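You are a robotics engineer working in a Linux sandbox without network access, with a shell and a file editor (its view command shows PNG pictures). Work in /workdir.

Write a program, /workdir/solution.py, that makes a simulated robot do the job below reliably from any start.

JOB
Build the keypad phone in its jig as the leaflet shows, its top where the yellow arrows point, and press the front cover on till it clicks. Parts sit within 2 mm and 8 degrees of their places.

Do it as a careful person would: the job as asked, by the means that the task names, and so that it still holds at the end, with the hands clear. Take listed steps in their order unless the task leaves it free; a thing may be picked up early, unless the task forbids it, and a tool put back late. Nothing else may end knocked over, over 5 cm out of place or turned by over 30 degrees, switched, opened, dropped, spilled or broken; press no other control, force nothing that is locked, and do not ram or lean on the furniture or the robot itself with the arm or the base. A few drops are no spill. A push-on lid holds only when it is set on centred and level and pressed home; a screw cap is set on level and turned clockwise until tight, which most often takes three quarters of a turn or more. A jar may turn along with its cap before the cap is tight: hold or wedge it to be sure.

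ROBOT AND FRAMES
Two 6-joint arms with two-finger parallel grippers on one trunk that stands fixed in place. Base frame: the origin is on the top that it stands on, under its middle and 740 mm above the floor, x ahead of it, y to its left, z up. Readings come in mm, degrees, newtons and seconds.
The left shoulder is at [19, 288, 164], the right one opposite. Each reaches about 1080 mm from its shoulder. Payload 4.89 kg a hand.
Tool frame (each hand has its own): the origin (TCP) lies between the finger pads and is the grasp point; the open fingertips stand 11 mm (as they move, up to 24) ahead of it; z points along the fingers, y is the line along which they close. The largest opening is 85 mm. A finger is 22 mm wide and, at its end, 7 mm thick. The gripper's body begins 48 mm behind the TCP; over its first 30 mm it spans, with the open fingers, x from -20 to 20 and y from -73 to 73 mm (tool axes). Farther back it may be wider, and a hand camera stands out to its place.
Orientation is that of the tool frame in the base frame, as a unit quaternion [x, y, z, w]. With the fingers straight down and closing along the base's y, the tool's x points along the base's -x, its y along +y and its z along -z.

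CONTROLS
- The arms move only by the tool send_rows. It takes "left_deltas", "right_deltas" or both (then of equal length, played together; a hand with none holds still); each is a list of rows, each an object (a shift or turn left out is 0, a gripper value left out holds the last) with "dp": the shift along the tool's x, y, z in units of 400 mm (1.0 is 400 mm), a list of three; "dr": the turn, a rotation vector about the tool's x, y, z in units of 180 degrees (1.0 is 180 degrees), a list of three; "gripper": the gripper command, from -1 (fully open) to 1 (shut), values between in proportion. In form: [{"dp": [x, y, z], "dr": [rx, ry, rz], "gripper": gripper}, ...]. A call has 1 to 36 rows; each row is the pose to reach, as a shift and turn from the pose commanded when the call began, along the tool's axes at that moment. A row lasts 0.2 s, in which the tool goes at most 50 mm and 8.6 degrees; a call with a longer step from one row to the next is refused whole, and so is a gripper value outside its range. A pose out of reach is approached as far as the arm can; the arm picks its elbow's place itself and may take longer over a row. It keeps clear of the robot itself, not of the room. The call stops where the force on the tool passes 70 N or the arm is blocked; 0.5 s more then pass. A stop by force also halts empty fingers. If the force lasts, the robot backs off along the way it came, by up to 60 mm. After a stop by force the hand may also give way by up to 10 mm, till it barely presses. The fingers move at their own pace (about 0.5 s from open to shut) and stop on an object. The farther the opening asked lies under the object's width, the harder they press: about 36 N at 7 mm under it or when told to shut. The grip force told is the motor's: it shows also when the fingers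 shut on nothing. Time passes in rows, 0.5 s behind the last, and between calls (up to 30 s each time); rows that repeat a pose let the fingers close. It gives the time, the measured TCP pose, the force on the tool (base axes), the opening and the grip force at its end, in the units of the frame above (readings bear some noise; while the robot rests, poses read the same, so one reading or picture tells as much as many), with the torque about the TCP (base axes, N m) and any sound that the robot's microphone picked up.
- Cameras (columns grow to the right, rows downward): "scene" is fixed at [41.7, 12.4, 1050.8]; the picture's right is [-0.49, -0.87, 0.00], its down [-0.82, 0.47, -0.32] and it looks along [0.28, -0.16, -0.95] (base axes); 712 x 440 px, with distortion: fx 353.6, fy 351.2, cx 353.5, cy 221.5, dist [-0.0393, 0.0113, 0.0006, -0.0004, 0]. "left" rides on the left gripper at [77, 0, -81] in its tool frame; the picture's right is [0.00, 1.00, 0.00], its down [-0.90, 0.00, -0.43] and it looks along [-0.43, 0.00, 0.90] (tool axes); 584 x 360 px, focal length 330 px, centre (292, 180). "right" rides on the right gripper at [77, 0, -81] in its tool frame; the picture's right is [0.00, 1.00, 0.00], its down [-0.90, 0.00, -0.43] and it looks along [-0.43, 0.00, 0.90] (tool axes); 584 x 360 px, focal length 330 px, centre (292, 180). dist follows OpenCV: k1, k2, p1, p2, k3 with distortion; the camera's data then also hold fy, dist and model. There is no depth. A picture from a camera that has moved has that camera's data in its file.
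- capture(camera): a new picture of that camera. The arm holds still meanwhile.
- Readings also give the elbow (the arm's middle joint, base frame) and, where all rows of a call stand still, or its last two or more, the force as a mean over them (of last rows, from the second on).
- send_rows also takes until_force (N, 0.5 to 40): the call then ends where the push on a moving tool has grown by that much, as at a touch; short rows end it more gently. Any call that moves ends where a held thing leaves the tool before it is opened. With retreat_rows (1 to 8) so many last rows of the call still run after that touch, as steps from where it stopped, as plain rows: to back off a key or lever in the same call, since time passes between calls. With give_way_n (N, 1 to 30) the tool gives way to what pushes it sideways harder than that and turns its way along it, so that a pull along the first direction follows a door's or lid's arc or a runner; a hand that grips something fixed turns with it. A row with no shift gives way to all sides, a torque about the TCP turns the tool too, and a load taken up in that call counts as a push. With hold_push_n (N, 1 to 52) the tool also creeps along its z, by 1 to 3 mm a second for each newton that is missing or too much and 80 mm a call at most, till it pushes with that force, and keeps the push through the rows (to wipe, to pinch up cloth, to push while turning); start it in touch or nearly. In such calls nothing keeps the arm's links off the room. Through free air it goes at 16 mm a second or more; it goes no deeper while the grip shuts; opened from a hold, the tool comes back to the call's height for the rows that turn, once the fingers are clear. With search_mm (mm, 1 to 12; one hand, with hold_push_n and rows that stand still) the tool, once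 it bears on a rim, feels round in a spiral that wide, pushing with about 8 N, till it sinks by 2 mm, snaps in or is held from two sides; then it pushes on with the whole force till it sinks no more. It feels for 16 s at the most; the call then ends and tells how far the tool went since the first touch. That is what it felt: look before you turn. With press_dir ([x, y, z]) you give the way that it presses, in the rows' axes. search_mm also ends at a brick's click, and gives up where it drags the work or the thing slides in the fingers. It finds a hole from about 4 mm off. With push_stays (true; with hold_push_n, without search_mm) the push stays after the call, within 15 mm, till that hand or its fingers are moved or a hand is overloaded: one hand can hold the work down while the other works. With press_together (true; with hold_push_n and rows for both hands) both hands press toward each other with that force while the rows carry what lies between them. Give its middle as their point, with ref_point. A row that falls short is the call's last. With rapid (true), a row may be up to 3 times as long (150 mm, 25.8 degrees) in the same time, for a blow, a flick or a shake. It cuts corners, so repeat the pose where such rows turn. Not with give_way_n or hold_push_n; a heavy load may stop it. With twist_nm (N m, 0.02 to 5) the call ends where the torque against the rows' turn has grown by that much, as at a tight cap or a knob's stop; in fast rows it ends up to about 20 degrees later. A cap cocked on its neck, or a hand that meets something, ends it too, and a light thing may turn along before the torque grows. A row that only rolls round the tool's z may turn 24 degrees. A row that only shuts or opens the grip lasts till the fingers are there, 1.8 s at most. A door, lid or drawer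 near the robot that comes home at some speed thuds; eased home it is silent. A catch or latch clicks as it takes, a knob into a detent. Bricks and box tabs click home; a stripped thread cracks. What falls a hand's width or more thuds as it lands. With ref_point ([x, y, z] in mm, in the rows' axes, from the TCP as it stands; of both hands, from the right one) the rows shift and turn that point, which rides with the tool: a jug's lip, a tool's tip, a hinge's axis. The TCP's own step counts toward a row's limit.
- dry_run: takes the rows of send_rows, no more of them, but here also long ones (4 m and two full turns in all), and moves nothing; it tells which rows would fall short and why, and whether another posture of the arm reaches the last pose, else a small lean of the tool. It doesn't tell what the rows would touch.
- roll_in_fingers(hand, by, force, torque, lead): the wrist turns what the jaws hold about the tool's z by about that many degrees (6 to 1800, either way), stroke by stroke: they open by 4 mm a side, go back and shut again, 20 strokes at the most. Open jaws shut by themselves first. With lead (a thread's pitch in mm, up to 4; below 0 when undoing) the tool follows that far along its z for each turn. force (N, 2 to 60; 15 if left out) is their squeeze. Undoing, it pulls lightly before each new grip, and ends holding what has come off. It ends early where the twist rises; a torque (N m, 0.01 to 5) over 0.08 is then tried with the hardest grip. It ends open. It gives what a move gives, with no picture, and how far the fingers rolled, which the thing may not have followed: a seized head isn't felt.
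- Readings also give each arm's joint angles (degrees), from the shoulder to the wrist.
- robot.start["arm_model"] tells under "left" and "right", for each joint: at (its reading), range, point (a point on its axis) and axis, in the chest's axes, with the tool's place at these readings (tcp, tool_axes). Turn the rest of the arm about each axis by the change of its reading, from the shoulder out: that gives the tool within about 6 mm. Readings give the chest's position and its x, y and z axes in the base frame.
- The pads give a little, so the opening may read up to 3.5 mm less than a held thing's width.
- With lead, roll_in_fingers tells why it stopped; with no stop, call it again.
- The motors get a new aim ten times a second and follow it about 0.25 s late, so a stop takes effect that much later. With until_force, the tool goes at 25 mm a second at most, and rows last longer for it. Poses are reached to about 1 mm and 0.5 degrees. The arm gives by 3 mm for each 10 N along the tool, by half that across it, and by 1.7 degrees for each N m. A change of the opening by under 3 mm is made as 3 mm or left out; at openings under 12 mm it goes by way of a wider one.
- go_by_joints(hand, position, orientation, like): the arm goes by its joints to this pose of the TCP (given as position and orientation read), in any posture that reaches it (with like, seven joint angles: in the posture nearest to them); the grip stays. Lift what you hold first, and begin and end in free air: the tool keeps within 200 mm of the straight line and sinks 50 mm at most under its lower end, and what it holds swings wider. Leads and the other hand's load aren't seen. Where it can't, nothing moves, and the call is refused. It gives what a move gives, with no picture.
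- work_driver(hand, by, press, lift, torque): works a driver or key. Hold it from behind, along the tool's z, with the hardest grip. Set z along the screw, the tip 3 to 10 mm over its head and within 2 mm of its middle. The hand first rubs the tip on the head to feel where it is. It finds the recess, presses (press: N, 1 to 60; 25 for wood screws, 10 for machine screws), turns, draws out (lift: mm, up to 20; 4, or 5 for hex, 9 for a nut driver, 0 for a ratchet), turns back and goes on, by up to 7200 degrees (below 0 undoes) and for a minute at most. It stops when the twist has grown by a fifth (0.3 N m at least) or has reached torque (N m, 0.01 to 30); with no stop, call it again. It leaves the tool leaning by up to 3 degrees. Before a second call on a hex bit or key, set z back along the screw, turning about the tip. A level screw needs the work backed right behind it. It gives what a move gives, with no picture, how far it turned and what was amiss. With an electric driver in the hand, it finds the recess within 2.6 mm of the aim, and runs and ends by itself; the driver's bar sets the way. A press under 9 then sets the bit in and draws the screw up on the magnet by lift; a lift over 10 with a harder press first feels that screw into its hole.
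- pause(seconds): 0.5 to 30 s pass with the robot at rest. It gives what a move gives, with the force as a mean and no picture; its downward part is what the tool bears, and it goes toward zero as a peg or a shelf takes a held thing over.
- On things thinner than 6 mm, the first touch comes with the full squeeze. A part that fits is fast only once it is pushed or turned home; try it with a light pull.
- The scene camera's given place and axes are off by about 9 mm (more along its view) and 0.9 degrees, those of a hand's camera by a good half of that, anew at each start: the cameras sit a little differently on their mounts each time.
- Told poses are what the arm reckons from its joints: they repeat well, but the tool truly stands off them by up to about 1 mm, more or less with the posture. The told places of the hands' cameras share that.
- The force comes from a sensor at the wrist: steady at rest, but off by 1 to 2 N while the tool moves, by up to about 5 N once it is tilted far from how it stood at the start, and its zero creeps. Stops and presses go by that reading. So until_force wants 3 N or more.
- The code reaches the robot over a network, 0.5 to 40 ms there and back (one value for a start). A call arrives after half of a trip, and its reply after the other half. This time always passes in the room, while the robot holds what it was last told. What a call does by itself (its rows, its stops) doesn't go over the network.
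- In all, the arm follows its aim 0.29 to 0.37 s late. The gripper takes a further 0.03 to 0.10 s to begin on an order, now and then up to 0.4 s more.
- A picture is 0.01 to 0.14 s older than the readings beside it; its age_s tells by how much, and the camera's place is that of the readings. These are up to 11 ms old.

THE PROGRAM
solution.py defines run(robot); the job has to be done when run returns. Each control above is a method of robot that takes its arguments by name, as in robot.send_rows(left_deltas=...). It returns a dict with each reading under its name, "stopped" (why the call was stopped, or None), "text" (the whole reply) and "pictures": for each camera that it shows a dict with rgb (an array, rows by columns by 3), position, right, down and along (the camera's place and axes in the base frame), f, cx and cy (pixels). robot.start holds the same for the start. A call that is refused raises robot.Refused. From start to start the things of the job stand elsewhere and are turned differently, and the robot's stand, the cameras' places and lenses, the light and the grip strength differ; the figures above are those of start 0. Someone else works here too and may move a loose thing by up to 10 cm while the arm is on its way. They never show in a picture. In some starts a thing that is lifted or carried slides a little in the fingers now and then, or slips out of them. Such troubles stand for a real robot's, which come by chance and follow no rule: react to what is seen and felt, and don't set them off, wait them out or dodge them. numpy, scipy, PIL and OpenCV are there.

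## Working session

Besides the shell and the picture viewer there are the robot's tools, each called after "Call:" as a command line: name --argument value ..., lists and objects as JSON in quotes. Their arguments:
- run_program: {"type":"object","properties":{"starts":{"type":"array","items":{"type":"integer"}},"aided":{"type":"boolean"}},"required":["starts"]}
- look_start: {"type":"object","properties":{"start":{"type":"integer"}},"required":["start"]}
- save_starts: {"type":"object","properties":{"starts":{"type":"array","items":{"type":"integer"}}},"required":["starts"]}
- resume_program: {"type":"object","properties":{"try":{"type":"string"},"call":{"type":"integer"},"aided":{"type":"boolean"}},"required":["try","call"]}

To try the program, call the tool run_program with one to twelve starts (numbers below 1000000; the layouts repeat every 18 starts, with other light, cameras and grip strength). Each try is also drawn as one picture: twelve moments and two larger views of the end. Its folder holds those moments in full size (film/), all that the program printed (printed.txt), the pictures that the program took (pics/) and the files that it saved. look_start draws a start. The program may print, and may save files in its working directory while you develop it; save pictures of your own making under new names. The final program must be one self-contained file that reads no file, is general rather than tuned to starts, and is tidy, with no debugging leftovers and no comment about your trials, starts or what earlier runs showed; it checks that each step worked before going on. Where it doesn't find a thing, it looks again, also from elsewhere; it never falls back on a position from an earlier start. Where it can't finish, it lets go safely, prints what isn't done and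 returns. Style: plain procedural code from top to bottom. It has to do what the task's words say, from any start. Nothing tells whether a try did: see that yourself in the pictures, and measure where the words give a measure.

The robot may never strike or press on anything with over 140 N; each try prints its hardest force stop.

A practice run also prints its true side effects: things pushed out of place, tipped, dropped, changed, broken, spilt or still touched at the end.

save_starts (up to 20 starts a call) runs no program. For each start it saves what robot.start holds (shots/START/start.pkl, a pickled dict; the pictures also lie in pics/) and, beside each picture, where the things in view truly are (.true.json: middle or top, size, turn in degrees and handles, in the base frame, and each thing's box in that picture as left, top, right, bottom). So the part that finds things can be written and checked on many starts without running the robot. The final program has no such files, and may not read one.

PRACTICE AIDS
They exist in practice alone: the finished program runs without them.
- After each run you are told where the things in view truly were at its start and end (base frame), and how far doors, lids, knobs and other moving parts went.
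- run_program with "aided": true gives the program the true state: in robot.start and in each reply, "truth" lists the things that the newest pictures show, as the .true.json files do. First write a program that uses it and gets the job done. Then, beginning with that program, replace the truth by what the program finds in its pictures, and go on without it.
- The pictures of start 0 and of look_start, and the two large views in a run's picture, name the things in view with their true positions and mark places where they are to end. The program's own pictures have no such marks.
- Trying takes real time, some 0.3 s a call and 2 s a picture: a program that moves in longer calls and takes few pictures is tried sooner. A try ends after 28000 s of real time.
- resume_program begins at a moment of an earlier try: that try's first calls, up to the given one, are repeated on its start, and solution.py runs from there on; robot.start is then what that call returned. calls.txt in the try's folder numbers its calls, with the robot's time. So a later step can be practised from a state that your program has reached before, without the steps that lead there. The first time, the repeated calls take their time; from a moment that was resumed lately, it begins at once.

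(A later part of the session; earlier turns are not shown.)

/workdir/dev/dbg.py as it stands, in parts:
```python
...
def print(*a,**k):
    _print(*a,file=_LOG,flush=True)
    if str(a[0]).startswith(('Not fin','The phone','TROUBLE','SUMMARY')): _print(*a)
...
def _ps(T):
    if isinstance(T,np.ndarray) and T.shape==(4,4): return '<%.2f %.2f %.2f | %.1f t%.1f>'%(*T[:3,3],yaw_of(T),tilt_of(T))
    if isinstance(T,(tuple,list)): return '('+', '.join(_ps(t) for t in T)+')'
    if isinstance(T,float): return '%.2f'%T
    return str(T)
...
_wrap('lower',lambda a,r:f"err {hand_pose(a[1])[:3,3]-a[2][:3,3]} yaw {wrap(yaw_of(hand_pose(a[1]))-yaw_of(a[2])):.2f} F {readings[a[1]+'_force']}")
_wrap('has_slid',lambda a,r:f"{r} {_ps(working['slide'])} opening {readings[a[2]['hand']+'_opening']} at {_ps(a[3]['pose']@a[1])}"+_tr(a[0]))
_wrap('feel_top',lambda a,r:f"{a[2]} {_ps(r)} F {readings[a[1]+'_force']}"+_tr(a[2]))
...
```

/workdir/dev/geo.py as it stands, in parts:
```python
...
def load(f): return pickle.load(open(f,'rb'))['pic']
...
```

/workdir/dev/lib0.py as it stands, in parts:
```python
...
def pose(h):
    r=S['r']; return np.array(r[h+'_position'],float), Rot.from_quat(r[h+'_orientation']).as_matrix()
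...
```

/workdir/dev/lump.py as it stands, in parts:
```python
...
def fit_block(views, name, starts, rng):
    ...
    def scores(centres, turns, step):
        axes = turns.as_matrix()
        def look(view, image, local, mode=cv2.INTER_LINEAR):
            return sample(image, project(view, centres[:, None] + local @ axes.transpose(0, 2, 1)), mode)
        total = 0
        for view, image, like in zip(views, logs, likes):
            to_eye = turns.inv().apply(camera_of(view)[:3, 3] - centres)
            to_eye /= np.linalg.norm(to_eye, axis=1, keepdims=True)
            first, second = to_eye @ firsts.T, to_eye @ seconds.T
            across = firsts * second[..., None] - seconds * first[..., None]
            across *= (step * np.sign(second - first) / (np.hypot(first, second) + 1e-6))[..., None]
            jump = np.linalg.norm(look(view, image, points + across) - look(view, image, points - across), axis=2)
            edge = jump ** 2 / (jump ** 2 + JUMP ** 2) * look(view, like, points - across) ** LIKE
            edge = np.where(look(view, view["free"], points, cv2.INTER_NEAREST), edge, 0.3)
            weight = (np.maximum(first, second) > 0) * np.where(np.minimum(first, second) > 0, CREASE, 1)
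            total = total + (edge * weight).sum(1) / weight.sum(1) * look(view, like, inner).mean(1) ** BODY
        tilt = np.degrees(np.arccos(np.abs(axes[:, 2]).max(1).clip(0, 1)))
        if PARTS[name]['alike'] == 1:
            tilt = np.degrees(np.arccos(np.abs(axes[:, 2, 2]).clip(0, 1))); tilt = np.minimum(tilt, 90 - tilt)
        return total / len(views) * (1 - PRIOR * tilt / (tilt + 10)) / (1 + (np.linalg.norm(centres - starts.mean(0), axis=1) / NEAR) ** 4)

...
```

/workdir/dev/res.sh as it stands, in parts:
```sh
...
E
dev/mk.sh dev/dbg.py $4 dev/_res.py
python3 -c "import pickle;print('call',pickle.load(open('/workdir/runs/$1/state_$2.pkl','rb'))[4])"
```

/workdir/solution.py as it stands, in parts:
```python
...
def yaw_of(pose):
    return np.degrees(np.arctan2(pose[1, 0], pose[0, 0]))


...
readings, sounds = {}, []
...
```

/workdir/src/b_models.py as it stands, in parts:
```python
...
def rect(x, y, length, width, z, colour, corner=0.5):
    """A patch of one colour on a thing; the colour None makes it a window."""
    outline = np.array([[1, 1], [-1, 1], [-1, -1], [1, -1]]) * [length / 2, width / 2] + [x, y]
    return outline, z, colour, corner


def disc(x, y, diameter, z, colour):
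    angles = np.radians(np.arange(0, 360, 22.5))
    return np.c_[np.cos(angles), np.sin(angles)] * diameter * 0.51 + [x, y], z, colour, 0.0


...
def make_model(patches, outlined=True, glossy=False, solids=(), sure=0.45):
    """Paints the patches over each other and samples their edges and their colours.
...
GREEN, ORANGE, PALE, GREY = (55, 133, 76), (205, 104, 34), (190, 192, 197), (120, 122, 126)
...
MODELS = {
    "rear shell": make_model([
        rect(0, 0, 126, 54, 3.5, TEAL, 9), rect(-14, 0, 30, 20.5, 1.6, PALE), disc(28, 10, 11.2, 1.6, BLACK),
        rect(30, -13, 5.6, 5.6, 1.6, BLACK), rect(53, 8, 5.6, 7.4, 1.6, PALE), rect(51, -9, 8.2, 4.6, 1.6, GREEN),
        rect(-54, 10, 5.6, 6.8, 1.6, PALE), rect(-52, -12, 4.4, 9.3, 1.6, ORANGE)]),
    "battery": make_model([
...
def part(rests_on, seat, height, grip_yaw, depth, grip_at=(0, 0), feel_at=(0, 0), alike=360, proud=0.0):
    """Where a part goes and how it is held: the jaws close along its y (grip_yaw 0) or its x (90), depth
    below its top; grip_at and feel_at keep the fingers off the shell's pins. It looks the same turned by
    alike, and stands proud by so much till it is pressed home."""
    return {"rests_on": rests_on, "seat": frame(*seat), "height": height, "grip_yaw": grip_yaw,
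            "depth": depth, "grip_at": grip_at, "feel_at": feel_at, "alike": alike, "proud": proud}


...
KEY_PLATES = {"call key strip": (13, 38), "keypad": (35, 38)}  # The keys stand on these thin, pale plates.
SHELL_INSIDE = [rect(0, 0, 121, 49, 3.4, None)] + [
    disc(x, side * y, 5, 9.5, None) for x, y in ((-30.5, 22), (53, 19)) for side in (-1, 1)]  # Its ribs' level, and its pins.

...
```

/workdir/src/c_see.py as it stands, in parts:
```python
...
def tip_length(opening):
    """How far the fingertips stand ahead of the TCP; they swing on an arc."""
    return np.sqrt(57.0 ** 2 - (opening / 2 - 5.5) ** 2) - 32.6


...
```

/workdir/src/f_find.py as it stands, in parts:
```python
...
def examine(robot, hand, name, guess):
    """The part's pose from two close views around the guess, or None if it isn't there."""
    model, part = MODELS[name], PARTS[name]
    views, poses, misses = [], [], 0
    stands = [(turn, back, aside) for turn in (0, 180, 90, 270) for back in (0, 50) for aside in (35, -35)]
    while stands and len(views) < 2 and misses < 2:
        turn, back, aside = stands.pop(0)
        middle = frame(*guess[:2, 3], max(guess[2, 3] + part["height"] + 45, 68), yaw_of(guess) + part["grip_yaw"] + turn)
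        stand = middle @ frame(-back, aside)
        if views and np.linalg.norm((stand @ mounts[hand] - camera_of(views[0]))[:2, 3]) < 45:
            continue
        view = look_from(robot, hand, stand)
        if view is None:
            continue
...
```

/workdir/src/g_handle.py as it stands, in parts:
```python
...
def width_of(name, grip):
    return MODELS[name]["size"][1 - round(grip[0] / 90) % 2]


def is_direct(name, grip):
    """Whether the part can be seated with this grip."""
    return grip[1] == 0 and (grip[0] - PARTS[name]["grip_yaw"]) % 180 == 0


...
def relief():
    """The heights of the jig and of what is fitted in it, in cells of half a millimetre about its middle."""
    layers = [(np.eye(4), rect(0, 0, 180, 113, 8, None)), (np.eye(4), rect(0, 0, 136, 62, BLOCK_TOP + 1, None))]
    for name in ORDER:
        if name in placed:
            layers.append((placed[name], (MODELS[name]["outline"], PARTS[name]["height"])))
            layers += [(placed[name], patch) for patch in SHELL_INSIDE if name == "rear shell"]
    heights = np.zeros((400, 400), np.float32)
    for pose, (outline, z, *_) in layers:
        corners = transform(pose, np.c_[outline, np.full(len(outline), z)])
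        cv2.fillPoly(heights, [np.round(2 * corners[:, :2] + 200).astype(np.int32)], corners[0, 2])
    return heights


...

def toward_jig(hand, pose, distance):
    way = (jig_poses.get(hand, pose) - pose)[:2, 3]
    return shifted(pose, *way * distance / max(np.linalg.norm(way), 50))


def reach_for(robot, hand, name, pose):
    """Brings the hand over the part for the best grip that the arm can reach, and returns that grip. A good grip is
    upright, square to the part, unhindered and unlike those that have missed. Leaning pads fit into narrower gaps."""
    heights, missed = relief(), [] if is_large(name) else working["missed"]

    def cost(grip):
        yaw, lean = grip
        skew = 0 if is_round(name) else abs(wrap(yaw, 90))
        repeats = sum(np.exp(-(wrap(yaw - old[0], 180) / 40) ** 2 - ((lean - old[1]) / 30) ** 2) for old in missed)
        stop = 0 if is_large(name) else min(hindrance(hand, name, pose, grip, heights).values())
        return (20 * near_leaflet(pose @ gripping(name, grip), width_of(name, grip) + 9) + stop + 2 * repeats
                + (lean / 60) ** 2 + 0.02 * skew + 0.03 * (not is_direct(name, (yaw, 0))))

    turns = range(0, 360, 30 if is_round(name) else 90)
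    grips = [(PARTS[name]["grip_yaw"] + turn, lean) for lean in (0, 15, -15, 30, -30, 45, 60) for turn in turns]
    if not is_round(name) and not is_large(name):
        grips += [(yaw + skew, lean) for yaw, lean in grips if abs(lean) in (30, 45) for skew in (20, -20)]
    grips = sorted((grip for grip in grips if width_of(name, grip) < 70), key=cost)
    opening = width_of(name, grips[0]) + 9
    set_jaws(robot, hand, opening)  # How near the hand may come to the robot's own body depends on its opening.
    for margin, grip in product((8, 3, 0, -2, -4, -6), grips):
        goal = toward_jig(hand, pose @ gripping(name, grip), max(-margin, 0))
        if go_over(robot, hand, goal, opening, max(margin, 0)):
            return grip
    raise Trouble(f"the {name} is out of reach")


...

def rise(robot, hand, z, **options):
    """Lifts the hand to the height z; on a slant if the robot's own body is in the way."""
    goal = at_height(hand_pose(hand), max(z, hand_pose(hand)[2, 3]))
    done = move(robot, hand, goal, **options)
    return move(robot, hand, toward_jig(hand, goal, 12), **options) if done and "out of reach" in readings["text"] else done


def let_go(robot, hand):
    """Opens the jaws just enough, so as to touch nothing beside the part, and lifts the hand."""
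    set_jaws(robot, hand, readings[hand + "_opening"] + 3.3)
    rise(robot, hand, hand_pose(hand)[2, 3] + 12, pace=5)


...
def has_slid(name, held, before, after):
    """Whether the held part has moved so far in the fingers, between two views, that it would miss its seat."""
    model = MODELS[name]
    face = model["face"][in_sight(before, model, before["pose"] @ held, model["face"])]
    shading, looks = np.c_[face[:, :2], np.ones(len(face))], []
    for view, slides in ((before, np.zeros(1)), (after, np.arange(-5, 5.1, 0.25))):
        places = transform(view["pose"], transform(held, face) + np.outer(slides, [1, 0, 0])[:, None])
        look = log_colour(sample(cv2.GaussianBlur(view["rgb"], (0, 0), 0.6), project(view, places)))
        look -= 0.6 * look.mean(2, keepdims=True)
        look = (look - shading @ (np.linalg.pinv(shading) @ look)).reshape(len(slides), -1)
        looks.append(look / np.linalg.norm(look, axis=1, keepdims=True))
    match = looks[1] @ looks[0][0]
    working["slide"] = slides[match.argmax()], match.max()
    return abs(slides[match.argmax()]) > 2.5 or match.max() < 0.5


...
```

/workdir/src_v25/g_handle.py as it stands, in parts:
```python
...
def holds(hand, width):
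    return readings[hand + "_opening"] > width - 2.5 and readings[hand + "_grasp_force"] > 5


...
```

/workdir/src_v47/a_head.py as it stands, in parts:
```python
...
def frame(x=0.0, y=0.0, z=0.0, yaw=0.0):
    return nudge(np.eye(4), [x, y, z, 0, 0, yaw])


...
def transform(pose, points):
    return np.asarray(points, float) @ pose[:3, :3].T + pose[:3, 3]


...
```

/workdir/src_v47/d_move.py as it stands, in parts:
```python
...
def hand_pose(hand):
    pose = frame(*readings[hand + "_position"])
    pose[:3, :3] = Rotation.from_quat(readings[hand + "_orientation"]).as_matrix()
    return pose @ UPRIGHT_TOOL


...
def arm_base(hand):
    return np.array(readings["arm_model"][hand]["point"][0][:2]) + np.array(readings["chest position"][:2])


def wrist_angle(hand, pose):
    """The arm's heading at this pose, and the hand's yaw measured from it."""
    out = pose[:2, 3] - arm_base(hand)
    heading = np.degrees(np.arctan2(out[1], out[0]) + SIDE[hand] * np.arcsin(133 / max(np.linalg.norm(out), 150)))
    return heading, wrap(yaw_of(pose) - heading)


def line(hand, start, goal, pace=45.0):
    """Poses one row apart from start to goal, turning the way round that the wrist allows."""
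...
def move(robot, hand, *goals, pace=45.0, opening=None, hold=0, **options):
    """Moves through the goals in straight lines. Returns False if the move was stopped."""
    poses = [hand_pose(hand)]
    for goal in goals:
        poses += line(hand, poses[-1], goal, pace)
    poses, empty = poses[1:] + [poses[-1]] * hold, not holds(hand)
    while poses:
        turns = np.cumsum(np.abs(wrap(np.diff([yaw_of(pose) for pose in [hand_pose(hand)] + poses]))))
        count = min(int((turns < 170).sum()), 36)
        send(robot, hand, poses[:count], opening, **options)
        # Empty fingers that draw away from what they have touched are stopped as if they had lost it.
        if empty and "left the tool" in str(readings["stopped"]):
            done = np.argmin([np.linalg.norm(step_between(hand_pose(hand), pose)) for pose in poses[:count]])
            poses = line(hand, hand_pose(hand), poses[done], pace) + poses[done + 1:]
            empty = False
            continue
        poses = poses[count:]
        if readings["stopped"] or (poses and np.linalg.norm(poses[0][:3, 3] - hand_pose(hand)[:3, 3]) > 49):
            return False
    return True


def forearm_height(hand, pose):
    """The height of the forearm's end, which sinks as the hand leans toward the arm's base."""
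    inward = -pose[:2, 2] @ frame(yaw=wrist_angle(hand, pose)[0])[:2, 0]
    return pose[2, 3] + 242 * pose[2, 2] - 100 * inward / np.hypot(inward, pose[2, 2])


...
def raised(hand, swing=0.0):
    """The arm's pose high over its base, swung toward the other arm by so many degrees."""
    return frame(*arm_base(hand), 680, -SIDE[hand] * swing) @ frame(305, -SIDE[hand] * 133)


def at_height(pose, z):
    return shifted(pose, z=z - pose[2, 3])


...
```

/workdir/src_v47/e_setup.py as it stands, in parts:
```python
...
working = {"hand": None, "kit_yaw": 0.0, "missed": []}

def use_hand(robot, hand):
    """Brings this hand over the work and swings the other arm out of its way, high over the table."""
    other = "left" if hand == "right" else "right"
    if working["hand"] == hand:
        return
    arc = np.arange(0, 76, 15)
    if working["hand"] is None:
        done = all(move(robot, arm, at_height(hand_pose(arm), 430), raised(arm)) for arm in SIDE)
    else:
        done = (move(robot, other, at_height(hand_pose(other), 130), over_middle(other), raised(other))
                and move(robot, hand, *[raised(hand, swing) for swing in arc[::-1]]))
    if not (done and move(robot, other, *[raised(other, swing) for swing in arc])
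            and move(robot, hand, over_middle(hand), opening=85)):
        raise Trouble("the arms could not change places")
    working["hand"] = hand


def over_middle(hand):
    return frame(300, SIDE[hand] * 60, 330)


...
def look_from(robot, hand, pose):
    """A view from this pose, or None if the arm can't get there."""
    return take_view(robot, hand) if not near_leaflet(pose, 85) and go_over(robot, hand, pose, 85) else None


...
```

View /workdir/runs/065_start81/film.png

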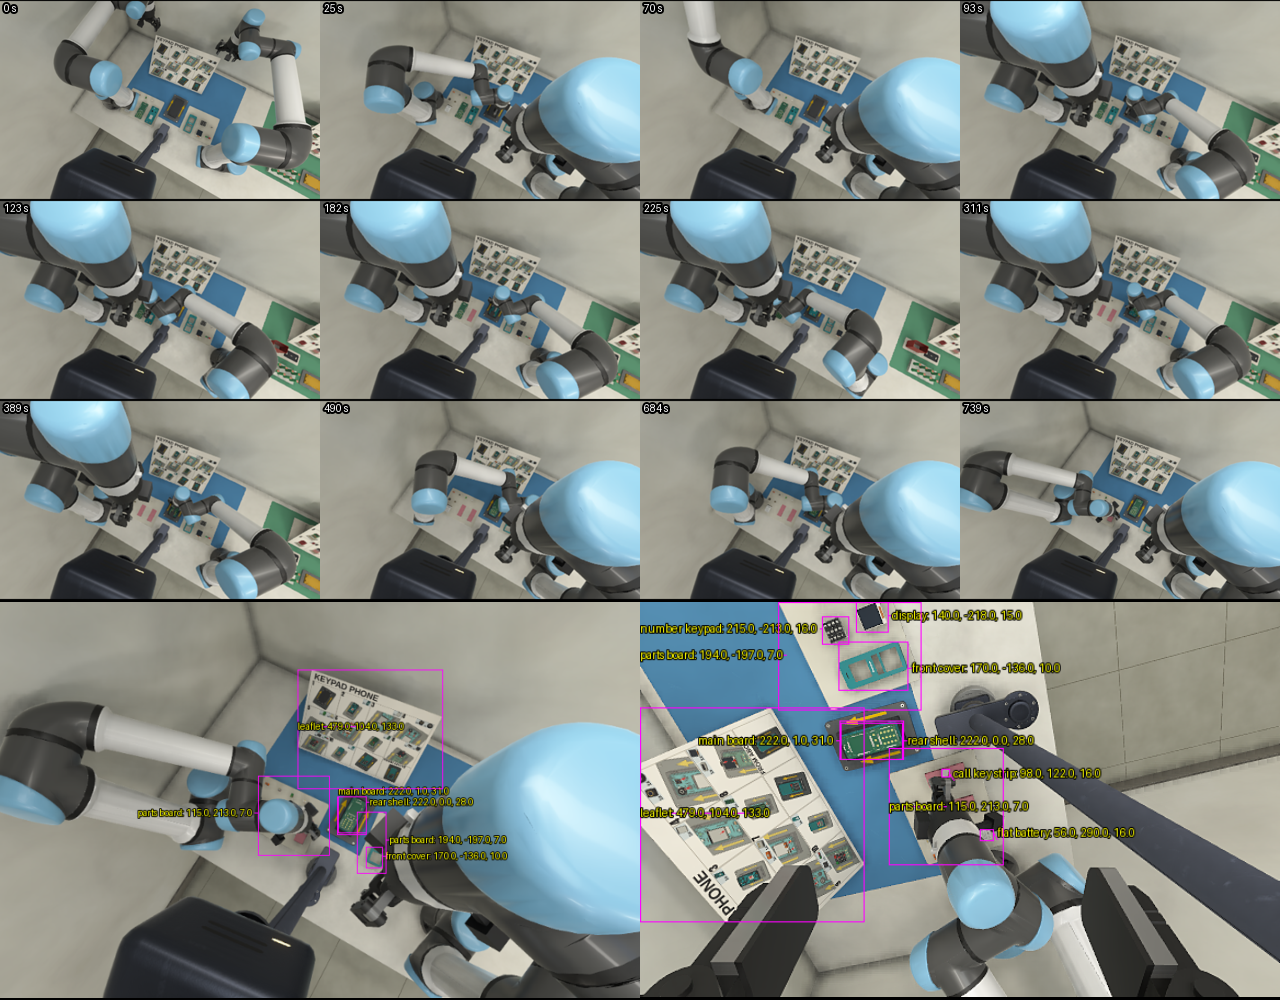

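```bash
cd /workdir && tail -12 runs/065_start81/calls.txt | cut -c1-420; tail -c 2500 runs/065_start81/printed.txt; python3 - <<'E'
import pickle,glob,numpy as np
for run in ('runs/065_start81','runs/062_start99','runs/062_start86','runs/062_start90'):
    rows=[]
    for f in sorted(glob.glob(run+'/v*.pkl')):
        d=pickle.load(open(f,'rb')); r=d['r']
        rows.append([*r['left_elbow'],*r['right_elbow'],*r['left_position'],*r['right_position']])
    a=np.array(rows); print(run); print(' Lelbow',a[:,:3].min(0),a[:,:3].max(0)); print(' Relbow',a[:,3:6].min(0),a[:,3:6].max(0))
    print(a[a[:,1].argmax()], a[a[:,4].argmin()])
E
```

```text
558 721.1 s send_rows
559 722.6 s send_rows
560 724.1 s send_rows
561 724.2 s dry_run
562 724.2 s dry_run
563 725.5 s send_rows
564 729.0 s send_rows
565 733.1 s send_rows
566 734.6 s send_rows
567 736.0 s send_rows
568 738.1 s send_rows
569 739.0 s send_rows
Not finished: the arms could not change places. Still to be fitted: ['battery', 'loudspeaker', 'camera', 'torch', 'headphone socket', 'charging socket', 'motor', 'display', 'earpiece', 'call key strip', 'keypad', 'front cover']
runs/065_start81
 Lelbow [  6.   96.1 403.9] [195.1 476.1 589.1]
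 Relbow [ -22.9 -503.9  474.2] [ 173.2 -152.   589.1]
[   6.   476.1  581.9   52.9 -421.   589.1  181.8   50.1  150.2   10.6
  -90.4  680.2] [  52.   421.   589.   -22.9 -503.9  572.1    9.9   92.6  680.5  199.8
  -59.1  239.3]
runs/062_start99
 Lelbow [  6.  151.9 472.9] [173.8 476.1 589.2]
 Relbow [ -24.  -504.   469.9] [ 181.9 -140.   589.3]
[   6.1  476.1  582.2   53.9 -417.1  589.   181.9   50.4  150.5   11.3
  -90.   680.6] [  53.1  418.1  589.   -24.  -504.   571.9   10.5   90.5  680.5  199.9
  -59.   240. ]
runs/062_start86
 Lelbow [ 52.1  74.  361.2] [219.2 421.2 589.2]
 Relbow [ -57.9 -503.9  487. ] [ 205.8 -173.   589.3]
[  52.1  421.2  589.   194.  -216.1  512.2   10.1   91.5  679.5  351.
  230.3  104.8] [  53.1  420.1  588.8  -24.  -503.9  572.    11.    90.3  678.5  200.7
  -59.7  239.8]
runs/062_start90
 Lelbow [ 51.9  75.1 353. ] [221.1 422.1 589.1]
 Relbow [ -56.  -504.1  485.1] [ 214.1 -178.1  589.3]
[  52.   422.1  589.   178.  -178.1  492.9   10.7   91.1  679.6  271.7
  277.9   68.5] [  52.   421.   588.8  -24.  -504.1  572.    10.7   90.9  679.6  200.3
  -59.2  240. ]
```

```bash
cd /workdir && cat > dev/trace.py <<'E'
# trace.py RUN truthname : changes of a thing's true pose across the views
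import pickle,glob,sys,numpy as np
last=None
for f in sorted(glob.glob(f'runs/{sys.argv[1]}/v*.pkl')):
    d=pickle.load(open(f,'rb'))
    for t in d['truth'] or []:
        if t['name']==sys.argv[2]:
            cur=(*t['centre'],t['yaw'],t['tilt'])
            if last is None or np.abs(np.subtract(cur,last)).max()>1.5: print(f.split('/')[-1],cur, 'prev seen', lastf if last else '')
            last=cur; lastf=f.split('/')[-1]
E
python3 dev/trace.py 065_start75 'number keypad'; python3 dev/trace.py 065_start75 'parts board' | head -0;  python3 dev/trace.py 062_start86 'number keypad'; python3 dev/trace.py 062_start86 'call key strip'
```

```text
v000_calibrate.pkl (259.0, -212.0, 16.0, -97.0, 0) prev seen 
v171_examine-call_key_strip.pkl (264.0, -177.0, 8.0, 83.0, 180) prev seen v170_examine_toppled-call_key_strip.pkl
v000_calibrate.pkl (292.0, -354.0, 16.0, -71.0, 0) prev seen 
v185_examine-display.pkl (259.0, -367.0, 8.0, -69.0, 180) prev seen v184_pick-display.pkl
v304_examine-keypad.pkl (256.0, -364.0, 8.0, -69.0, 180) prev seen v303_examine_toppled-keypad.pkl
v316_examine-keypad.pkl (260.0, -331.0, 8.0, -50.0, 180) prev seen v315_examine_toppled-keypad.pkl
v358_examine-keypad.pkl (188.0, 67.0, 16.0, -140.0, 180) prev seen v357_examine_toppled-keypad.pkl
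v369_examine-keypad.pkl (193.0, 78.0, 16.0, 70.0, 0) prev seen v368_look_at_support-keypad.pkl
v373_fit_part-keypad.pkl (282.0, -98.0, 48.0, -92.0, 1) prev seen v372_fit_part-keypad.pkl
v374_examine-keypad.pkl (284.0, -100.0, 34.0, -91.0, 0) prev seen v373_fit_part-keypad.pkl
v000_calibrate.pkl (241.0, -437.0, 16.0, -71.0, 0) prev seen 
v217_examine-call_key_strip.pkl (223.0, -378.0, 16.0, -72.0, 0) prev seen v216_fit_part-call_key_strip.pkl
v220_fit_part-call_key_strip.pkl (223.0, -378.0, 17.0, -71.0, 2) prev seen v219_pick-call_key_strip.pkl
v221_fit_part-call_key_strip.pkl (315.0, -99.0, 48.0, -92.0, 2) prev seen v220_fit_part-call_key_strip.pkl
v222_examine-call_key_strip.pkl (312.0, -100.0, 34.0, -91.0, 0) prev seen v221_fit_part-call_key_strip.pklTraceback (most recent call last):
  File "/workdir/dev/trace.py", line 9, in <module>
    if last is None or np.abs(np.subtract(cur,last)).max()>1.5: print(f.split('/')[-1],cur, 'prev seen', lastf if last else '')
                                                                ~~~~~^^^^^^^^^^^^^^^^^^^^^^^^^^^^^^^^^^^^^^^^^^^^^^^^^^^^^^^^^^
BrokenPipeError: [Errno 32] Broken pipe
```

```bash
cd /workdir && grep -v -e 'best_fit' runs/065_start75/log.txt | sed -n '/--- call key/,$p' | cut -c1-210 | head -22; echo ...; grep -v -e 'best_fit' runs/065_start75/log.txt | sed -n '/--- call key/,$p' | cut -c1-210 | tail -42
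```

```text
[237] ----------- call key strip
[240 v55] look_at_support <-0.32 -0.30 29.30 | -0.5 t0.0>  TRUE [177.0, -265.0, 16.0] -7 t0 z[13.0, 19.0]
[250 v56] examine call key strip guess <175.13 -266.58 9.65 | -6.4 t0.0> -> <177.27 -264.69 12.16 | -7.0 t0.0>  TRUE [177.0, -265.0, 16.0] -7 t0 z[13.0, 19.0]
[262 v58] overview 4 
[265 v62] look_at_support <-0.34 -0.06 29.30 | -0.5 t0.0>  TRUE [177.0, -265.0, 16.0] -7 t0 z[13.0, 19.0]
[275 v63] lower err [-0.29 -0.27 -0.04] yaw 0.13 F [-1.3, 0.0, 0.9] 
[277 v63] grasp True 34.8 
      DROPPED  TRUE [288.0, -178.0, 8.0] 124 t180 z[5.0, 11.0]
[291 v64] examine call key strip guess <264.98 -155.90 13.00 | 0.0 t0.0> -> None  TRUE [288.0, -178.0, 8.0] 124 t180 z[5.0, 11.0]
[311 v69] examine call key strip guess <307.54 41.52 13.38 | -174.6 t0.0> -> None  TRUE [288.0, -178.0, 8.0] 124 t180 z[5.0, 11.0]
[319 v72] examine call key strip guess <298.55 29.46 25.18 | -173.7 t0.0> -> None  TRUE [288.0, -178.0, 8.0] 124 t180 z[5.0, 11.0]
[319 v66] look_around None  TRUE [288.0, -178.0, 8.0] 124 t180 z[5.0, 11.0]
[337 v74] survey ('left', 6) 
[349 v80] overview 4 
[349 v84] changed_places [[166.0, -269.0, 6.0], [276.0, -172.0, 18.0], [304.0, -160.0, 12.0], [186.0, -230.0, 33.0]] TRUE [288.0, -178.0, 8.0] 124 t180 z[5.0, 11.0] 
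[356 v84] examine call key strip guess <166.15 -269.17 2.95 | -7.0 t0.0> -> None  TRUE [288.0, -178.0, 8.0] 124 t180 z[5.0, 11.0]
[364 v86] examine call key strip guess <275.65 -171.67 14.95 | -7.0 t0.0> -> None  TRUE [288.0, -178.0, 8.0] 124 t180 z[5.0, 11.0]
[372 v88] examine call key strip guess <304.15 -159.67 8.95 | -7.0 t0.0> -> None  TRUE [288.0, -178.0, 8.0] 124 t180 z[5.0, 11.0]
[380 v90] examine call key strip guess <185.65 -230.17 29.95 | -7.0 t0.0> -> None  TRUE [288.0, -178.0, 8.0] 124 t180 z[5.0, 11.0]
[394 v92] examine_toppled [ 166.15 -269.17    6.1 ] -> (0.35, call key strip on its side, <175.88 -264.74 -17.41 | -12.6 t14.6>)  TRUE [288.0, -178.0, 8.0] 124 t180 z[5.0, 11.0]
[407 v96] examine_toppled [ 275.65 -171.67   18.1 ] -> (0.62, call key strip on its back, <287.82 -178.05 5.62 | -55.7 t1.8>)  TRUE [288.0, -178.0, 8.0] 124 t180 z[5.0, 11.0]
[420 v100] examine_toppled [ 304.15 -159.67   12.1 ] -> (0.35, call key strip on its front, <300.91 -159.89 1.70 | 177.6 t0.4>)  TRUE [288.0, -178.0, 8.0] 124 t180 z[5.0, 11.0]
...
[588 v151] examine call key strip guess <304.15 -159.67 8.95 | -7.0 t0.0> -> None  TRUE [288.0, -178.0, 8.0] 124 t180 z[5.0, 11.0]
[596 v153] examine call key strip guess <187.15 -225.67 32.95 | -7.0 t0.0> -> None  TRUE [288.0, -178.0, 8.0] 124 t180 z[5.0, 11.0]
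[610 v155] examine_toppled [ 164.65 -269.17    6.1 ] -> (0.34, call key strip on its side, <176.40 -264.64 -15.09 | -5.1 t16.7>)  TRUE [288.0, -178.0, 8.0] 124 t180 z[5.0, 11.0]
[623 v159] examine_toppled [ 275.65 -171.67   18.1 ] -> (0.63, call key strip on its back, <287.99 -177.98 5.61 | -56.3 t1.4>)  TRUE [288.0, -178.0, 8.0] 124 t180 z[5.0, 11.0]
[636 v163] examine_toppled [ 304.15 -159.67   12.1 ] -> (0.34, call key strip on its front, <300.02 -159.73 1.75 | -0.6 t2.7>)  TRUE [288.0, -178.0, 8.0] 124 t180 z[5.0, 11.0]
[649 v167] examine_toppled [ 187.15 -225.67   36.1 ] -> (0.50, call key strip on its back, <185.42 -215.81 11.29 | 86.1 t9.2>)  TRUE [288.0, -178.0, 8.0] 124 t180 z[5.0, 11.0]
[649 v143] look_where_changed (call key strip on its back, <287.99 -177.98 5.61 | -56.3 t1.4>)  TRUE [288.0, -178.0, 8.0] 124 t180 z[5.0, 11.0]
[652 v171] reach_for (0, 0) 
[655 v171] feel_top call key strip on its back -0.21 F [0.9, 1.5, 1.0] TRUE [288.0, -178.0, 8.0] 123 t180 z[5.0, 11.0] 
[658 v171] lower err [ 1.43  0.79 10.5 ] yaw -0.83 F [0.7, -0.6, 1.0] 
[661 v171] lower err [ 1.44  0.81 11.67] yaw -0.69 F [0.1, 0.3, 0.6] 
[666 v171] lower err [0.21 0.07 0.13] yaw -0.18 F [-0.4, 2.6, 0.6] 
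[666 v171] straddle -7 over 0.1 
[668 v171] grasp True 38.0 
[668 v171] pick <6.94 0.00 -24.03 | 0.0 t0.0> opening 38.0 f 13.7 
[674 v171] set_down <207.90 150.60 49.80 | -57.4 t0.3> 
[678 v171] turn_over <211.64 144.86 13.00 | -57.4 t0.0> 
[685 v171] examine call key strip guess <211.64 144.86 13.00 | -57.4 t0.0> -> None  TRUE [213.0, 143.0, 16.0] 123 t180 z[13.0, 19.0]
[698 v173] examine_toppled [211.64 144.86  16.15] -> (0.72, call key strip on its back, <212.78 142.89 13.48 | -57.6 t0.2>)  TRUE [213.0, 143.0, 16.0] 123 t180 z[13.0, 19.0]
[710 v177] overview 4 
[713 v181] look_at_support <-0.42 -0.23 29.30 | -0.5 t0.0>  TRUE [213.0, 143.0, 16.0] 123 t180 z[13.0, 19.0]
[718 v182] feel_top call key strip on its back -0.49 F [-0.8, -1.0, 1.8] TRUE [213.0, 143.0, 16.0] 123 t180 z[13.0, 19.0] 
[725 v182] lower err [ 0.39  0.09 -0.38] yaw -0.26 F [-0.3, -0.9, 0.6] 
[727 v182] grasp True 12.8 
[733 v182] tip_over None 
[733 v182] turn_over <209.87 144.06 13.00 | -7.7 t0.0> 
[739 v182] examine call key strip guess <209.87 144.06 13.00 | -7.7 t0.0> -> <213.05 153.08 12.33 | 159.5 t0.0>  TRUE [213.0, 154.0, 16.0] 160 t0 z[13.0, 19.0]
[742 v184] reach_for (0, 0) 
[745 v184] feel_top call key strip 0.46 F [0.1, -1.3, 1.8] TRUE [213.0, 154.0, 16.0] 160 t0 z[13.0, 19.0] 
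      refine: hand-frame shift [ 0.04 -0.38] yaw -0.0 q 0.79
[752 v185] lower err [-0.33 -0.24  0.13] yaw 0.03 F [-0.3, -1.0, 1.0] 
[752 v185] straddle 0 over 0.1 
[754 v185] grasp True 34.8 
[754 v184] pick <1.78 0.00 -26.21 | 0.0 t0.0> opening 34.8 f 17.2  TRUE [213.0, 153.0, 16.0] 160 t1 z[13.0, 20.0]
[758 v187] has_slid False (0.00, 0.95) opening 34.8 at <309.33 1.76 44.59 | -1.6 t0.2> TRUE [310.0, 2.0, 48.0] -1 t1 z[45.0, 52.0] 
[768 v187] lower err [-0.3  -0.1   0.19] yaw 0.31 F [-0.6, -1.0, 2.5] 
[773 v187] feel_top call key strip 0.39 F [-0.5, -1.3, 1.2] TRUE [311.0, 0.0, 34.0] 0 t0 z[30.0, 37.0] 
[774 v187] press_home call key strip True 
[780 v187] examine call key strip guess <310.78 -0.22 30.20 | -0.6 t0.0> -> <312.21 -0.45 29.34 | -3.0 t0.0>  TRUE [311.0, 0.0, 34.0] 0 t0 z[31.0, 37.0]
[780 v189] note_placed call key strip err [ 1.44 -0.22 -0.86  0.    0.   -2.36] 
[780 v55] fit_part =========== call key strip done  TRUE [311.0, 0.0, 34.0] 0 t0 z[31.0, 37.0]
The phone is built and its cover has clicked home.
```

```bash
cd /workdir && grep -v -e 'best_fit' runs/062_start86/log.txt | sed -n '/--- display/,/--- earpiece/p' | cut -c1-210 | head -40; python3 dev/trace.py 062_start86 'display'; python3 dev/trace.py 062_start86 'earpiece';  python3 dev/trace.py 062_start86 'front cover'
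```

```text
[773] ----------- display
[776 v167] look_at_support <0.45 0.21 29.30 | -0.6 t0.0>  TRUE [221.0, -379.0, 15.0] 19 t0 z[13.0, 17.0]
[794 v168] examine display guess <220.49 -380.30 11.19 | 19.3 t0.0> -> <220.76 -378.80 12.50 | 19.3 t0.0>  TRUE [221.0, -379.0, 15.0] 19 t0 z[13.0, 17.0]
[806 v170] overview 4 
[809 v174] look_at_support <0.16 0.31 29.30 | -0.6 t0.0>  TRUE [221.0, -379.0, 15.0] 19 t0 z[13.0, 17.0]
[814 v175] reach_for (180, 0) 
[817 v175] feel_top display 0.09 F [-0.9, 0.6, 1.1] TRUE [221.0, -379.0, 15.0] 19 t0 z[13.0, 17.0] 
      refine: hand-frame shift [0.19 0.07] yaw -0.0 q 0.86
[822 v176] lower err [ 0.1   0.22 -0.39] yaw -0.00 F [-0.6, 0.9, -0.1] 
[822 v176] straddle 0 over -0.4 
[824 v176] grasp True 38.0 
[824 v175] pick <0.23 -0.00 -22.70 | -180.0 t0.1> opening 38.0 f 17.2  TRUE [221.0, -379.0, 15.0] 19 t0 z[13.0, 17.0]
      ! call 827 {'stopped': 'stopped in row 5 (left hand): the held thing left the tool; the commanded p'} ([ 262.1 -286.9   66.7]) [[-1.0, 0.7, -0.3]]
[835 v177] examine display guess <261.89 -287.08 13.00 | 12.6 t0.0> -> None  TRUE [251.0, -325.0, 13.0] 19 t19 z[5.0, 21.0]
[850 v182] examine display guess <257.13 -327.15 -11.44 | 19.7 t0.0> -> <250.93 -324.25 10.76 | 19.3 t18.7>  TRUE [251.0, -325.0, 13.0] 19 t19 z[5.0, 21.0]
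[850 v179] look_around (display, <250.93 -324.25 10.76 | 19.3 t18.7>)  TRUE [251.0, -325.0, 13.0] 19 t19 z[5.0, 21.0]
[853 v184] reach_for (0, 0) 
[856 v184] feel_top display -0.02 F [-1.5, 0.6, 0.1] TRUE [251.0, -325.0, 13.0] 19 t19 z[5.0, 21.0] 
      refine: hand-frame shift [ 0.   -1.33] yaw 0.0 q 0.72
[863 v185] lower err [ 0.48 -2.05  0.31] yaw 0.03 F [-1.7, -0.8, 4.9] 
[863 v185] straddle 0 over 0.3 
[867 v185] grasp False 37.2 
[867 v184] pick None opening 37.2 f 0.1  TRUE [252.0, -325.0, 12.0] 20 t17 z[5.0, 20.0]
[873 v185] examine display guess <250.93 -324.25 10.76 | 19.3 t18.7> -> <251.95 -324.78 10.10 | 19.9 t16.8>  TRUE [252.0, -325.0, 12.0] 20 t17 z[5.0, 20.0]
[876 v187] reach_for (270, 0) 
[879 v187] feel_top display 0.11 F [-1.2, 0.6, 0.3] TRUE [252.0, -325.0, 12.0] 20 t17 z[5.0, 19.0] 
      refine: hand-frame shift [-0.01  0.2 ] yaw 0.1 q 0.72
[886 v188] lower err [-0.03  0.1   0.22] yaw -0.09 F [-1.0, 0.7, -0.6] 
[888 v188] straddle 0 over -2.9 
[890 v188] grasp True 46.4 
[890 v187] pick <-0.75 0.00 -19.58 | 90.0 t0.3> opening 46.4 f 17.6  TRUE [253.0, -326.0, 12.0] 19 t17 z[5.0, 20.0]
[897 v189] set_down <223.50 -379.50 44.10 | -70.8 t0.4> 
[911 v189] examine display guess <223.18 -378.69 13.00 | 19.2 t0.0> -> <223.42 -379.80 12.58 | 18.6 t0.0>  TRUE [223.0, -380.0, 15.0] 19 t0 z[13.0, 17.0]
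[916 v191] reach_for (180, 0) 
[919 v191] feel_top display 0.21 F [-0.7, 0.6, 1.1] TRUE [223.0, -380.0, 15.0] 19 t0 z[13.0, 17.0] 
      refine: hand-frame shift [-0.18  0.36] yaw 0.0 q 0.87
[928 v192] lower err [-0.1   0.29  0.21] yaw -0.24 F [-0.9, 0.7, 0.0] 
[928 v192] straddle 0 over 0.2 
[930 v192] grasp True 38.0 
[930 v191] pick <0.03 -0.00 -23.40 | -180.0 t0.1> opening 38.0 f 20.1  TRUE [223.0, -380.0, 15.0] 19 t0 z[13.0, 17.0]
v000_calibrate.pkl (221.0, -379.0, 15.0, -71.0, 0) prev seen 
v177_examine-display.pkl (251.0, -325.0, 13.0, -71.0, 19) prev seen v176_fit_part-display.pkl
v189_examine-display.pkl (223.0, -380.0, 15.0, -71.0, 0) prev seen v188_fit_part-display.pkl
v193_fit_part-display.pkl (347.0, -99.0, 46.0, -92.0, 0) prev seen v192_fit_part-display.pkl
v194_examine-display.pkl (345.0, -100.0, 32.0, -91.0, 0) prev seen v193_fit_part-display.pkl
v000_calibrate.pkl (312.0, -413.0, 15.0, -71.0, 0) prev seen 
v204_fit_part-earpiece.pkl (313.0, -413.0, 15.0, -70.0, 2) prev seen v203_pick-earpiece.pkl
v205_fit_part-earpiece.pkl (378.0, -100.0, 47.0, -91.0, 1) prev seen v204_fit_part-earpiece.pkl
v206_examine-earpiece.pkl (377.0, -101.0, 32.0, -90.0, 0) prev seen v205_fit_part-earpiece.pkl
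v000_calibrate.pkl (227.0, -292.0, 10.0, -71.0, 0) prev seen 
v185_examine-display.pkl (227.0, -289.0, 10.0, -70.0, 0) prev seen v184_pick-display.pkl
v384_fit_part-front_cover.pkl (325.0, -98.0, 48.0, -92.0, 0) prev seen v383_fit_part-front_cover.pkl
v385_examine-front_cover.pkl (323.0, -100.0, 32.0, -90.0, 0) prev seen v384_fit_part-front_cover.pkl
```

```bash
cd /workdir && cp -r src src_v48 && python3 - <<'E'
import re
p='src/d_move.py'; s=open(p).read()
old=s[s.index('def forearm_height'):s.index('    poses = [hand_pose(hand)]\n    for goal in goals:\n        poses += line(hand, poses[-1], goal)[::-6]')]
new='''def is_cramped(hand, pose):
    """Whether the forearm would sink too low, as it does when the hand leans toward the arm's base, or the
    wrist would come so near that base that the elbow swings out behind it."""
    wrist = transform(pose, [0, 0, 242])
    inward = -pose[:2, 2] @ frame(yaw=wrist_angle(hand, pose)[0])[:2, 0]
    forearm_height = wrist[2] - 100 * inward / np.hypot(inward, pose[2, 2])
    return forearm_height < 120 or np.linalg.norm(wrist[:2] - arm_base(hand)) < 280


def reachable(robot, hand, *goals):
    """Whether the arm can go through the goals without meeting its limits, the robot itself or the room."""
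    if any(is_cramped(hand, goal) for goal in goals):
        return False
'''
s=s.replace(old,new); open(p,'w').write(s)
p='src/e_setup.py'; s=open(p).read()
s=s.replace("at_height(hand_pose(other), 130), over_middle(other)","at_height(hand_pose(other), 90), over_middle(other)"); open(p,'w').write(s)
E
grep -n "forearm_height" src/*.py; awk 'length>120{c[FILENAME]++} END{for(f in c) print f,c[f]}' src/*.py; awk 'length>120{print FILENAME":"FNR": "length}' src/*.py | awk -F': ' '{print $2}' | sort -n | uniq -c | tail -20; for f in src/*.py; do tail -c 60 $f | cat -A | tail -3 | cut -c1-30; done
```

```text
src/d_move.py:88:    forearm_height = wrist[2] - 100 * inward / np.hypot(inward, pose[2, 2])
src/d_move.py:89:    return forearm_height < 120 or np.linalg.norm(wrist[:2] - arm_base(hand)) < 280
src/c_see.py 3
src/f_find.py 4
src/h_job.py 2
src/e_setup.py 2
src/g_handle.py 3
src/b_models.py 7
      2 121
      1 122
      2 123
      4 124
      3 125
      1 126
      1 128
      2 129
      2 131
      2 134
      1 135
    return (angle + period / 2
$
$
 up in range(3)] for name in O
$
$
) * (0.2 + 0.8 * colour_match(
$
$
eadings[hand + "_position"], r
$
$
 side * y, 150, side * 90)) fo
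$
$
    raise Trouble(f"the {name}
$
$
rn higher is not None and -1.3
$
$
       set_down(robot, hand)$
        rise(robot, hand, 150)
```

```bash
cd /workdir && python3 - <<'E'
def sub(p,old,new):
    s=open('src/'+p).read(); assert s.count(old)==1,(p,old,s.count(old)); open('src/'+p,'w').write(s.replace(old,new))
sub('e_setup.py',"(move(robot, other, at_height(hand_pose(other), 90), over_middle(other), raised(other))","(rise(robot, other, 90) and move(robot, other, over_middle(other), raised(other))")
E
awk 'length>120{print FILENAME":"FNR": "$0}' src/*.py
```

```text
src/b_models.py:101:     "camera": make_model([rect(0, 0, 10, 10, 5, BLACK, 1), disc(0, 0, 7.8, 5, (181, 156, 99)), disc(0, 0, 5.25, 5, (49, 54, 74))]),
src/b_models.py:105:     "headphone socket": make_model([rect(0, 0, 14, 8, 5, GREEN, 1), rect(-4.2, 2, 2.7, 2, 5, GOLD), rect(-4.2, -2, 2.7, 2, 5, GOLD)]),
src/b_models.py:107:         rect(0, 0, 9, 11, 5, (135, 137, 140), 1), rect(2.8, 2.05, 2.7, 2, 5, BRASS), rect(2.8, -2.05, 2.7, 2, 5, BRASS)], glossy=True),
src/b_models.py:116:         rect(0, 0, 9, 34.4, 6.3, (70, 72, 76)), rect(0, 11.7, 9, 11, 6.3, (50, 160, 75)), rect(0, -11.7, 9, 11, 6.3, (205, 50, 45))]),
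src/b_models.py:119:         + [rect(x, y, 4.6, 3.4, 6.3, PALE, 1) for x in (-12, -4, 4, 12) for y in (-11.7, 0, 11.7) if (x, y) != (-12, 11.7)]),
src/b_models.py:121:         rect(0, 0, 126, 54, 10.3, TEAL, 9), rect(54, 0, 1.6, 11.7, 10.3, (32, 68, 73)), rect(26.1, 0, 35.6, 33.6, 10.3, None, 1),
src/b_models.py:154:     disc(x, side * y, 5, 9.5, None) for x, y in ((-30.5, 22), (53, 19)) for side in (-1, 1)]  # Its ribs' level, and its pins.
src/c_see.py:112:         terms = [(answers[kind, way], 0.5 * weight) for kind, way, weight in zip(model["kinds"], ways, model["weights"])]
src/c_see.py:227:     """Points on the edges of the part taken as a plain block about its middle, and the normals of the two faces at each."""
src/c_see.py:247:     across = (firsts * second[..., None] - seconds * first[..., None]) * reach / (np.hypot(first, second)[..., None] + 1e-6)
src/e_setup.py:88:         x = least_squares(lambda x: np.r_[edge_misfit(views, edges, apply(x)), 0.03 * x], x, loss="soft_l1", f_scale=0.3).x
src/e_setup.py:116:     return [look_from(robot, hand, frame(jig[0, 3] - 40, jig[1, 3] + side * y, 150, side * 90)) for y in (-50, 30, 110, 190)]
src/f_find.py:33:     """Whether a part can't lie at this pose: on the leaflet, under the table, in the jig's block or in a fitted part."""
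src/f_find.py:82:         middle = frame(*guess[:2, 3], max(guess[2, 3] + part["height"] + 45, 68), yaw_of(guess) + part["grip_yaw"] + turn)
src/f_find.py:127:     """Examines the likeliest places in the views. Returns the part's name and pose as the working hand sees it, or None."""
src/f_find.py:151:         view = len(views) < 4 and look_from(robot, hand, frame(*middle[:2], max(middle[2] + 50, 68), yaw) @ frame(20 - back, 30))
src/g_handle.py:53:     skin = [(x, side * (width / 2 + y), z - tip_length(width - 1)) for x, z in skin for y in (1, 4, 7, 9.5) for side in (-1, 1)]
src/g_handle.py:139:     return move(robot, hand, toward_jig(hand, goal, 12), **options) if done and "out of reach" in readings["text"] else done
src/g_handle.py:342:     """Presses lightly on the part and, if it lies high beside its seat, strokes it there. Returns whether it has sunk in."""
src/h_job.py:23:         MODELS[part["rests_on"]]["solids"].append(transform(part["seat"], [[*-size / 2 - 1, -1], [*size / 2 + 1, part["height"]]]))
src/h_job.py:40:     if ready and is_direct(name, grip) and holds(hand, width_of(name, grip) + 0.5) and np.hypot(x, y) < 3 and deeper < 0.9:
```

```bash
cd /workdir && python3 - <<'E'
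def sub(p,old,new):
    s=open('src/'+p).read(); assert s.count(old)==1,(p,old,s.count(old)); open('src/'+p,'w').write(s.replace(old,new))
sub('b_models.py','"camera": make_model([rect(0, 0, 10','"camera": make_model([\n        rect(0, 0, 10')
sub('b_models.py','"headphone socket": make_model([rect(0, 0, 14','"headphone socket": make_model([\n        rect(0, 0, 14')
sub('b_models.py','(135, 137, 140), 1), rect(2.8, 2.05','(135, 137, 140), 1),\n        rect(2.8, 2.05')
sub('b_models.py','(70, 72, 76)), rect(0, 11.7','(70, 72, 76)),\n        rect(0, 11.7')
sub('b_models.py','[rect(x, y, 4.6, 3.4, 6.3, PALE, 1) for x in (-12, -4, 4, 12)','[rect(x, y, 4.6, 3.4, 6.3, PALE, 1)\n           for x in (-12, -4, 4, 12)')
sub('b_models.py','''(32, 68, 73)), rect(26.1, 0, 35.6, 33.6, 10.3, None, 1),
        rect(-10.6, 0, 12, 36.8, 10.3, None, 1), rect(-38.5''','''(32, 68, 73)),
        rect(26.1, 0, 35.6, 33.6, 10.3, None, 1), rect(-10.6, 0, 12, 36.8, 10.3, None, 1),
        rect(-38.5''')
sub('b_models.py','''SHELL_INSIDE = [rect(0, 0, 121, 49, 3.4, None)] + [
    disc(x, side * y, 5, 9.5, None) for x, y in ((-30.5, 22), (53, 19)) for side in (-1, 1)]  # Its ribs' level, and its pins.''',
'''SHELL_RIBS = rect(0, 0, 121, 49, 3.4, None)
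SHELL_PINS = [disc(x, side * y, 5, 9.5, None) for x, y in ((-30.5, 22), (53, 19)) for side in (-1, 1)]''')
sub('g_handle.py','for patch in SHELL_INSIDE if','for patch in [SHELL_RIBS] + SHELL_PINS if')
sub('c_see.py','''        terms = [(answers[kind, way], 0.5 * weight) for kind, way, weight in zip(model["kinds"], ways, model["weights"])]''',
'''        terms = list(zip([answers[key] for key in zip(model["kinds"], ways)], 0.5 * model["weights"]))''')
sub('c_see.py','Points on the edges of the part taken as a plain block about its middle, and the normals of the two faces at each.','Points on the edges of the part as a plain block about its middle, and the normals of the two faces at each.')
sub('c_see.py','''    across = (firsts * second[..., None] - seconds * first[..., None]) * reach / (np.hypot(first, second)[..., None] + 1e-6)''',
'''    across = firsts * second[..., None] - seconds * first[..., None]
    across *= reach / (np.hypot(first, second)[..., None] + 1e-6)''')
sub('e_setup.py','''0.03 * x], x, loss="soft_l1"''','''0.03 * x], x,
                          loss="soft_l1"''')
sub('e_setup.py','''150, side * 90)) for y in (-50''','''150, side * 90))
            for y in (-50''')
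sub('f_find.py','''Whether a part can't lie at this pose: on the leaflet, under the table, in the jig's block or in a fitted part.''','''Whether a part can't lie so: on the leaflet, under the table, in the jig's block or in a fitted part.''')
sub('f_find.py','''        middle = frame(*guess[:2, 3], max(guess[2, 3] + part["height"] + 45, 68), yaw_of(guess) + part["grip_yaw"] + turn)
        stand = middle @ frame(-back, aside)
''','''        stand = middle @ frame(yaw=turn) @ frame(-back, aside)
''')
sub('f_find.py','''    views, poses, misses = [], [], 0
''','''    views, poses, misses = [], [], 0
    middle = frame(*guess[:2, 3], max(guess[2, 3] + part["height"] + 45, 68), yaw_of(guess) + part["grip_yaw"])
''')
sub('f_find.py','''Examines the likeliest places in the views. Returns the part's name and pose as the working hand sees it, or None.''','''Examines the likeliest places in the views. Returns the part's name and pose for the working hand, or None.''')
sub('f_find.py','''        view = len(views) < 4 and look_from(robot, hand, frame(*middle[:2], max(middle[2] + 50, 68), yaw) @ frame(20 - back, 30))
''','''        stand = frame(*middle[:2], max(middle[2] + 50, 68), yaw) @ frame(20 - back, 30)
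        view = len(views) < 4 and look_from(robot, hand, stand)
''')
sub('g_handle.py','''z - tip_length(width - 1)) for x, z in skin''','''z - tip_length(width - 1))
            for x, z in skin''')
sub('g_handle.py','''    return move(robot, hand, toward_jig(hand, goal, 12), **options) if done and "out of reach" in readings["text"] else done
''','''    if done and "out of reach" in readings["text"]:
        return move(robot, hand, toward_jig(hand, goal, 12), **options)
    return done
''')
sub('g_handle.py','''Presses lightly on the part and, if it lies high beside its seat, strokes it there. Returns whether it has sunk in.''','''Presses lightly on the part and, if it lies high beside its seat, strokes it there. Returns whether it is in.''')
sub('h_job.py','''        MODELS[part["rests_on"]]["solids"].append(transform(part["seat"], [[*-size / 2 - 1, -1], [*size / 2 + 1, part["height"]]]))
''','''        corners = [[*-size / 2 - 1, -1], [*size / 2 + 1, part["height"]]]
        MODELS[part["rests_on"]]["solids"].append(transform(part["seat"], corners))
''')
sub('h_job.py','''    if ready and is_direct(name, grip) and holds(hand, width_of(name, grip) + 0.5) and np.hypot(x, y) < 3 and deeper < 0.9:
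''','''    well_held = holds(hand, width_of(name, grip) + 0.5) and np.hypot(x, y) < 3 and deeper < 0.9
    if ready and well_held and is_direct(name, grip):
''')
sub('g_handle.py','''    working["slide"] = slides[match.argmax()], match.max()
''','')
# move rise() next to the other movers, ahead of its first use
s=open('src/g_handle.py').read()
a=s.index('def rise('); b=s.index('def let_go('); rise=s[a:b]; s=s[:a]+s[b:]
a=s.index('def toward_jig('); b=s.index('def reach_for('); tj=s[a:b]; s=s[:a]+s[b:]
open('src/g_handle.py','w').write(s)
sub('e_setup.py','def use_hand(',tj+rise+'def use_hand(')
d=open('dev/dbg.py').read()
d=d.replace("""{_ps(working['slide'])}""","""(0.0, 1.0)""")
open('dev/dbg.py','w').write(d)
E
awk 'length>120{print FILENAME":"FNR": "$0}' src/*.py; dev/mk.sh; python3 - <<'E'
import ast,collections
src=open('/workdir/solution.py').read(); t=ast.parse(src)
names=collections.Counter(n.id for n in ast.walk(t) if isinstance(n,ast.Name))
for n in t.body:
    if isinstance(n,(ast.FunctionDef,ast.ClassDef)) and names[n.name]==0: print('unused',n.name)
    if isinstance(n,ast.Assign):
        for x in ast.walk(n.targets[0]):
            if isinstance(x,ast.Name) and names[x.id]<2: print('unused',x.id)
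for f in ast.walk(t):
    if isinstance(f,ast.FunctionDef):
        loads={n.id for n in ast.walk(f) if isinstance(n,ast.Name) and isinstance(n.ctx,ast.Load)}
        stores={n.id for n in ast.walk(f) if isinstance(n,ast.Name) and isinstance(n.ctx,ast.Store)}|{a.arg for a in f.args.args}
        if stores-loads-{'_'}: print(f.name,stores-loads)
import sys; sys.path.insert(0,'/workdir'); import solution, builtins
for f in ast.walk(t):
    if isinstance(f,ast.FunctionDef) and f in t.body:
        loc={n.id for n in ast.walk(f) if isinstance(n,ast.Name) and isinstance(n.ctx,ast.Store)}|{n.arg for n in ast.walk(f) if isinstance(n,ast.arg)}|{n.name for n in ast.walk(f) if isinstance(n,(ast.FunctionDef,ast.ExceptHandler))}
        for n in ast.walk(f):
            if isinstance(n,ast.Name) and n.id not in loc and not hasattr(solution,n.id) and not hasattr(builtins,n.id): print('undefined',f.name,n.id)
E
```

```text
1555 solution.py
unused run
```

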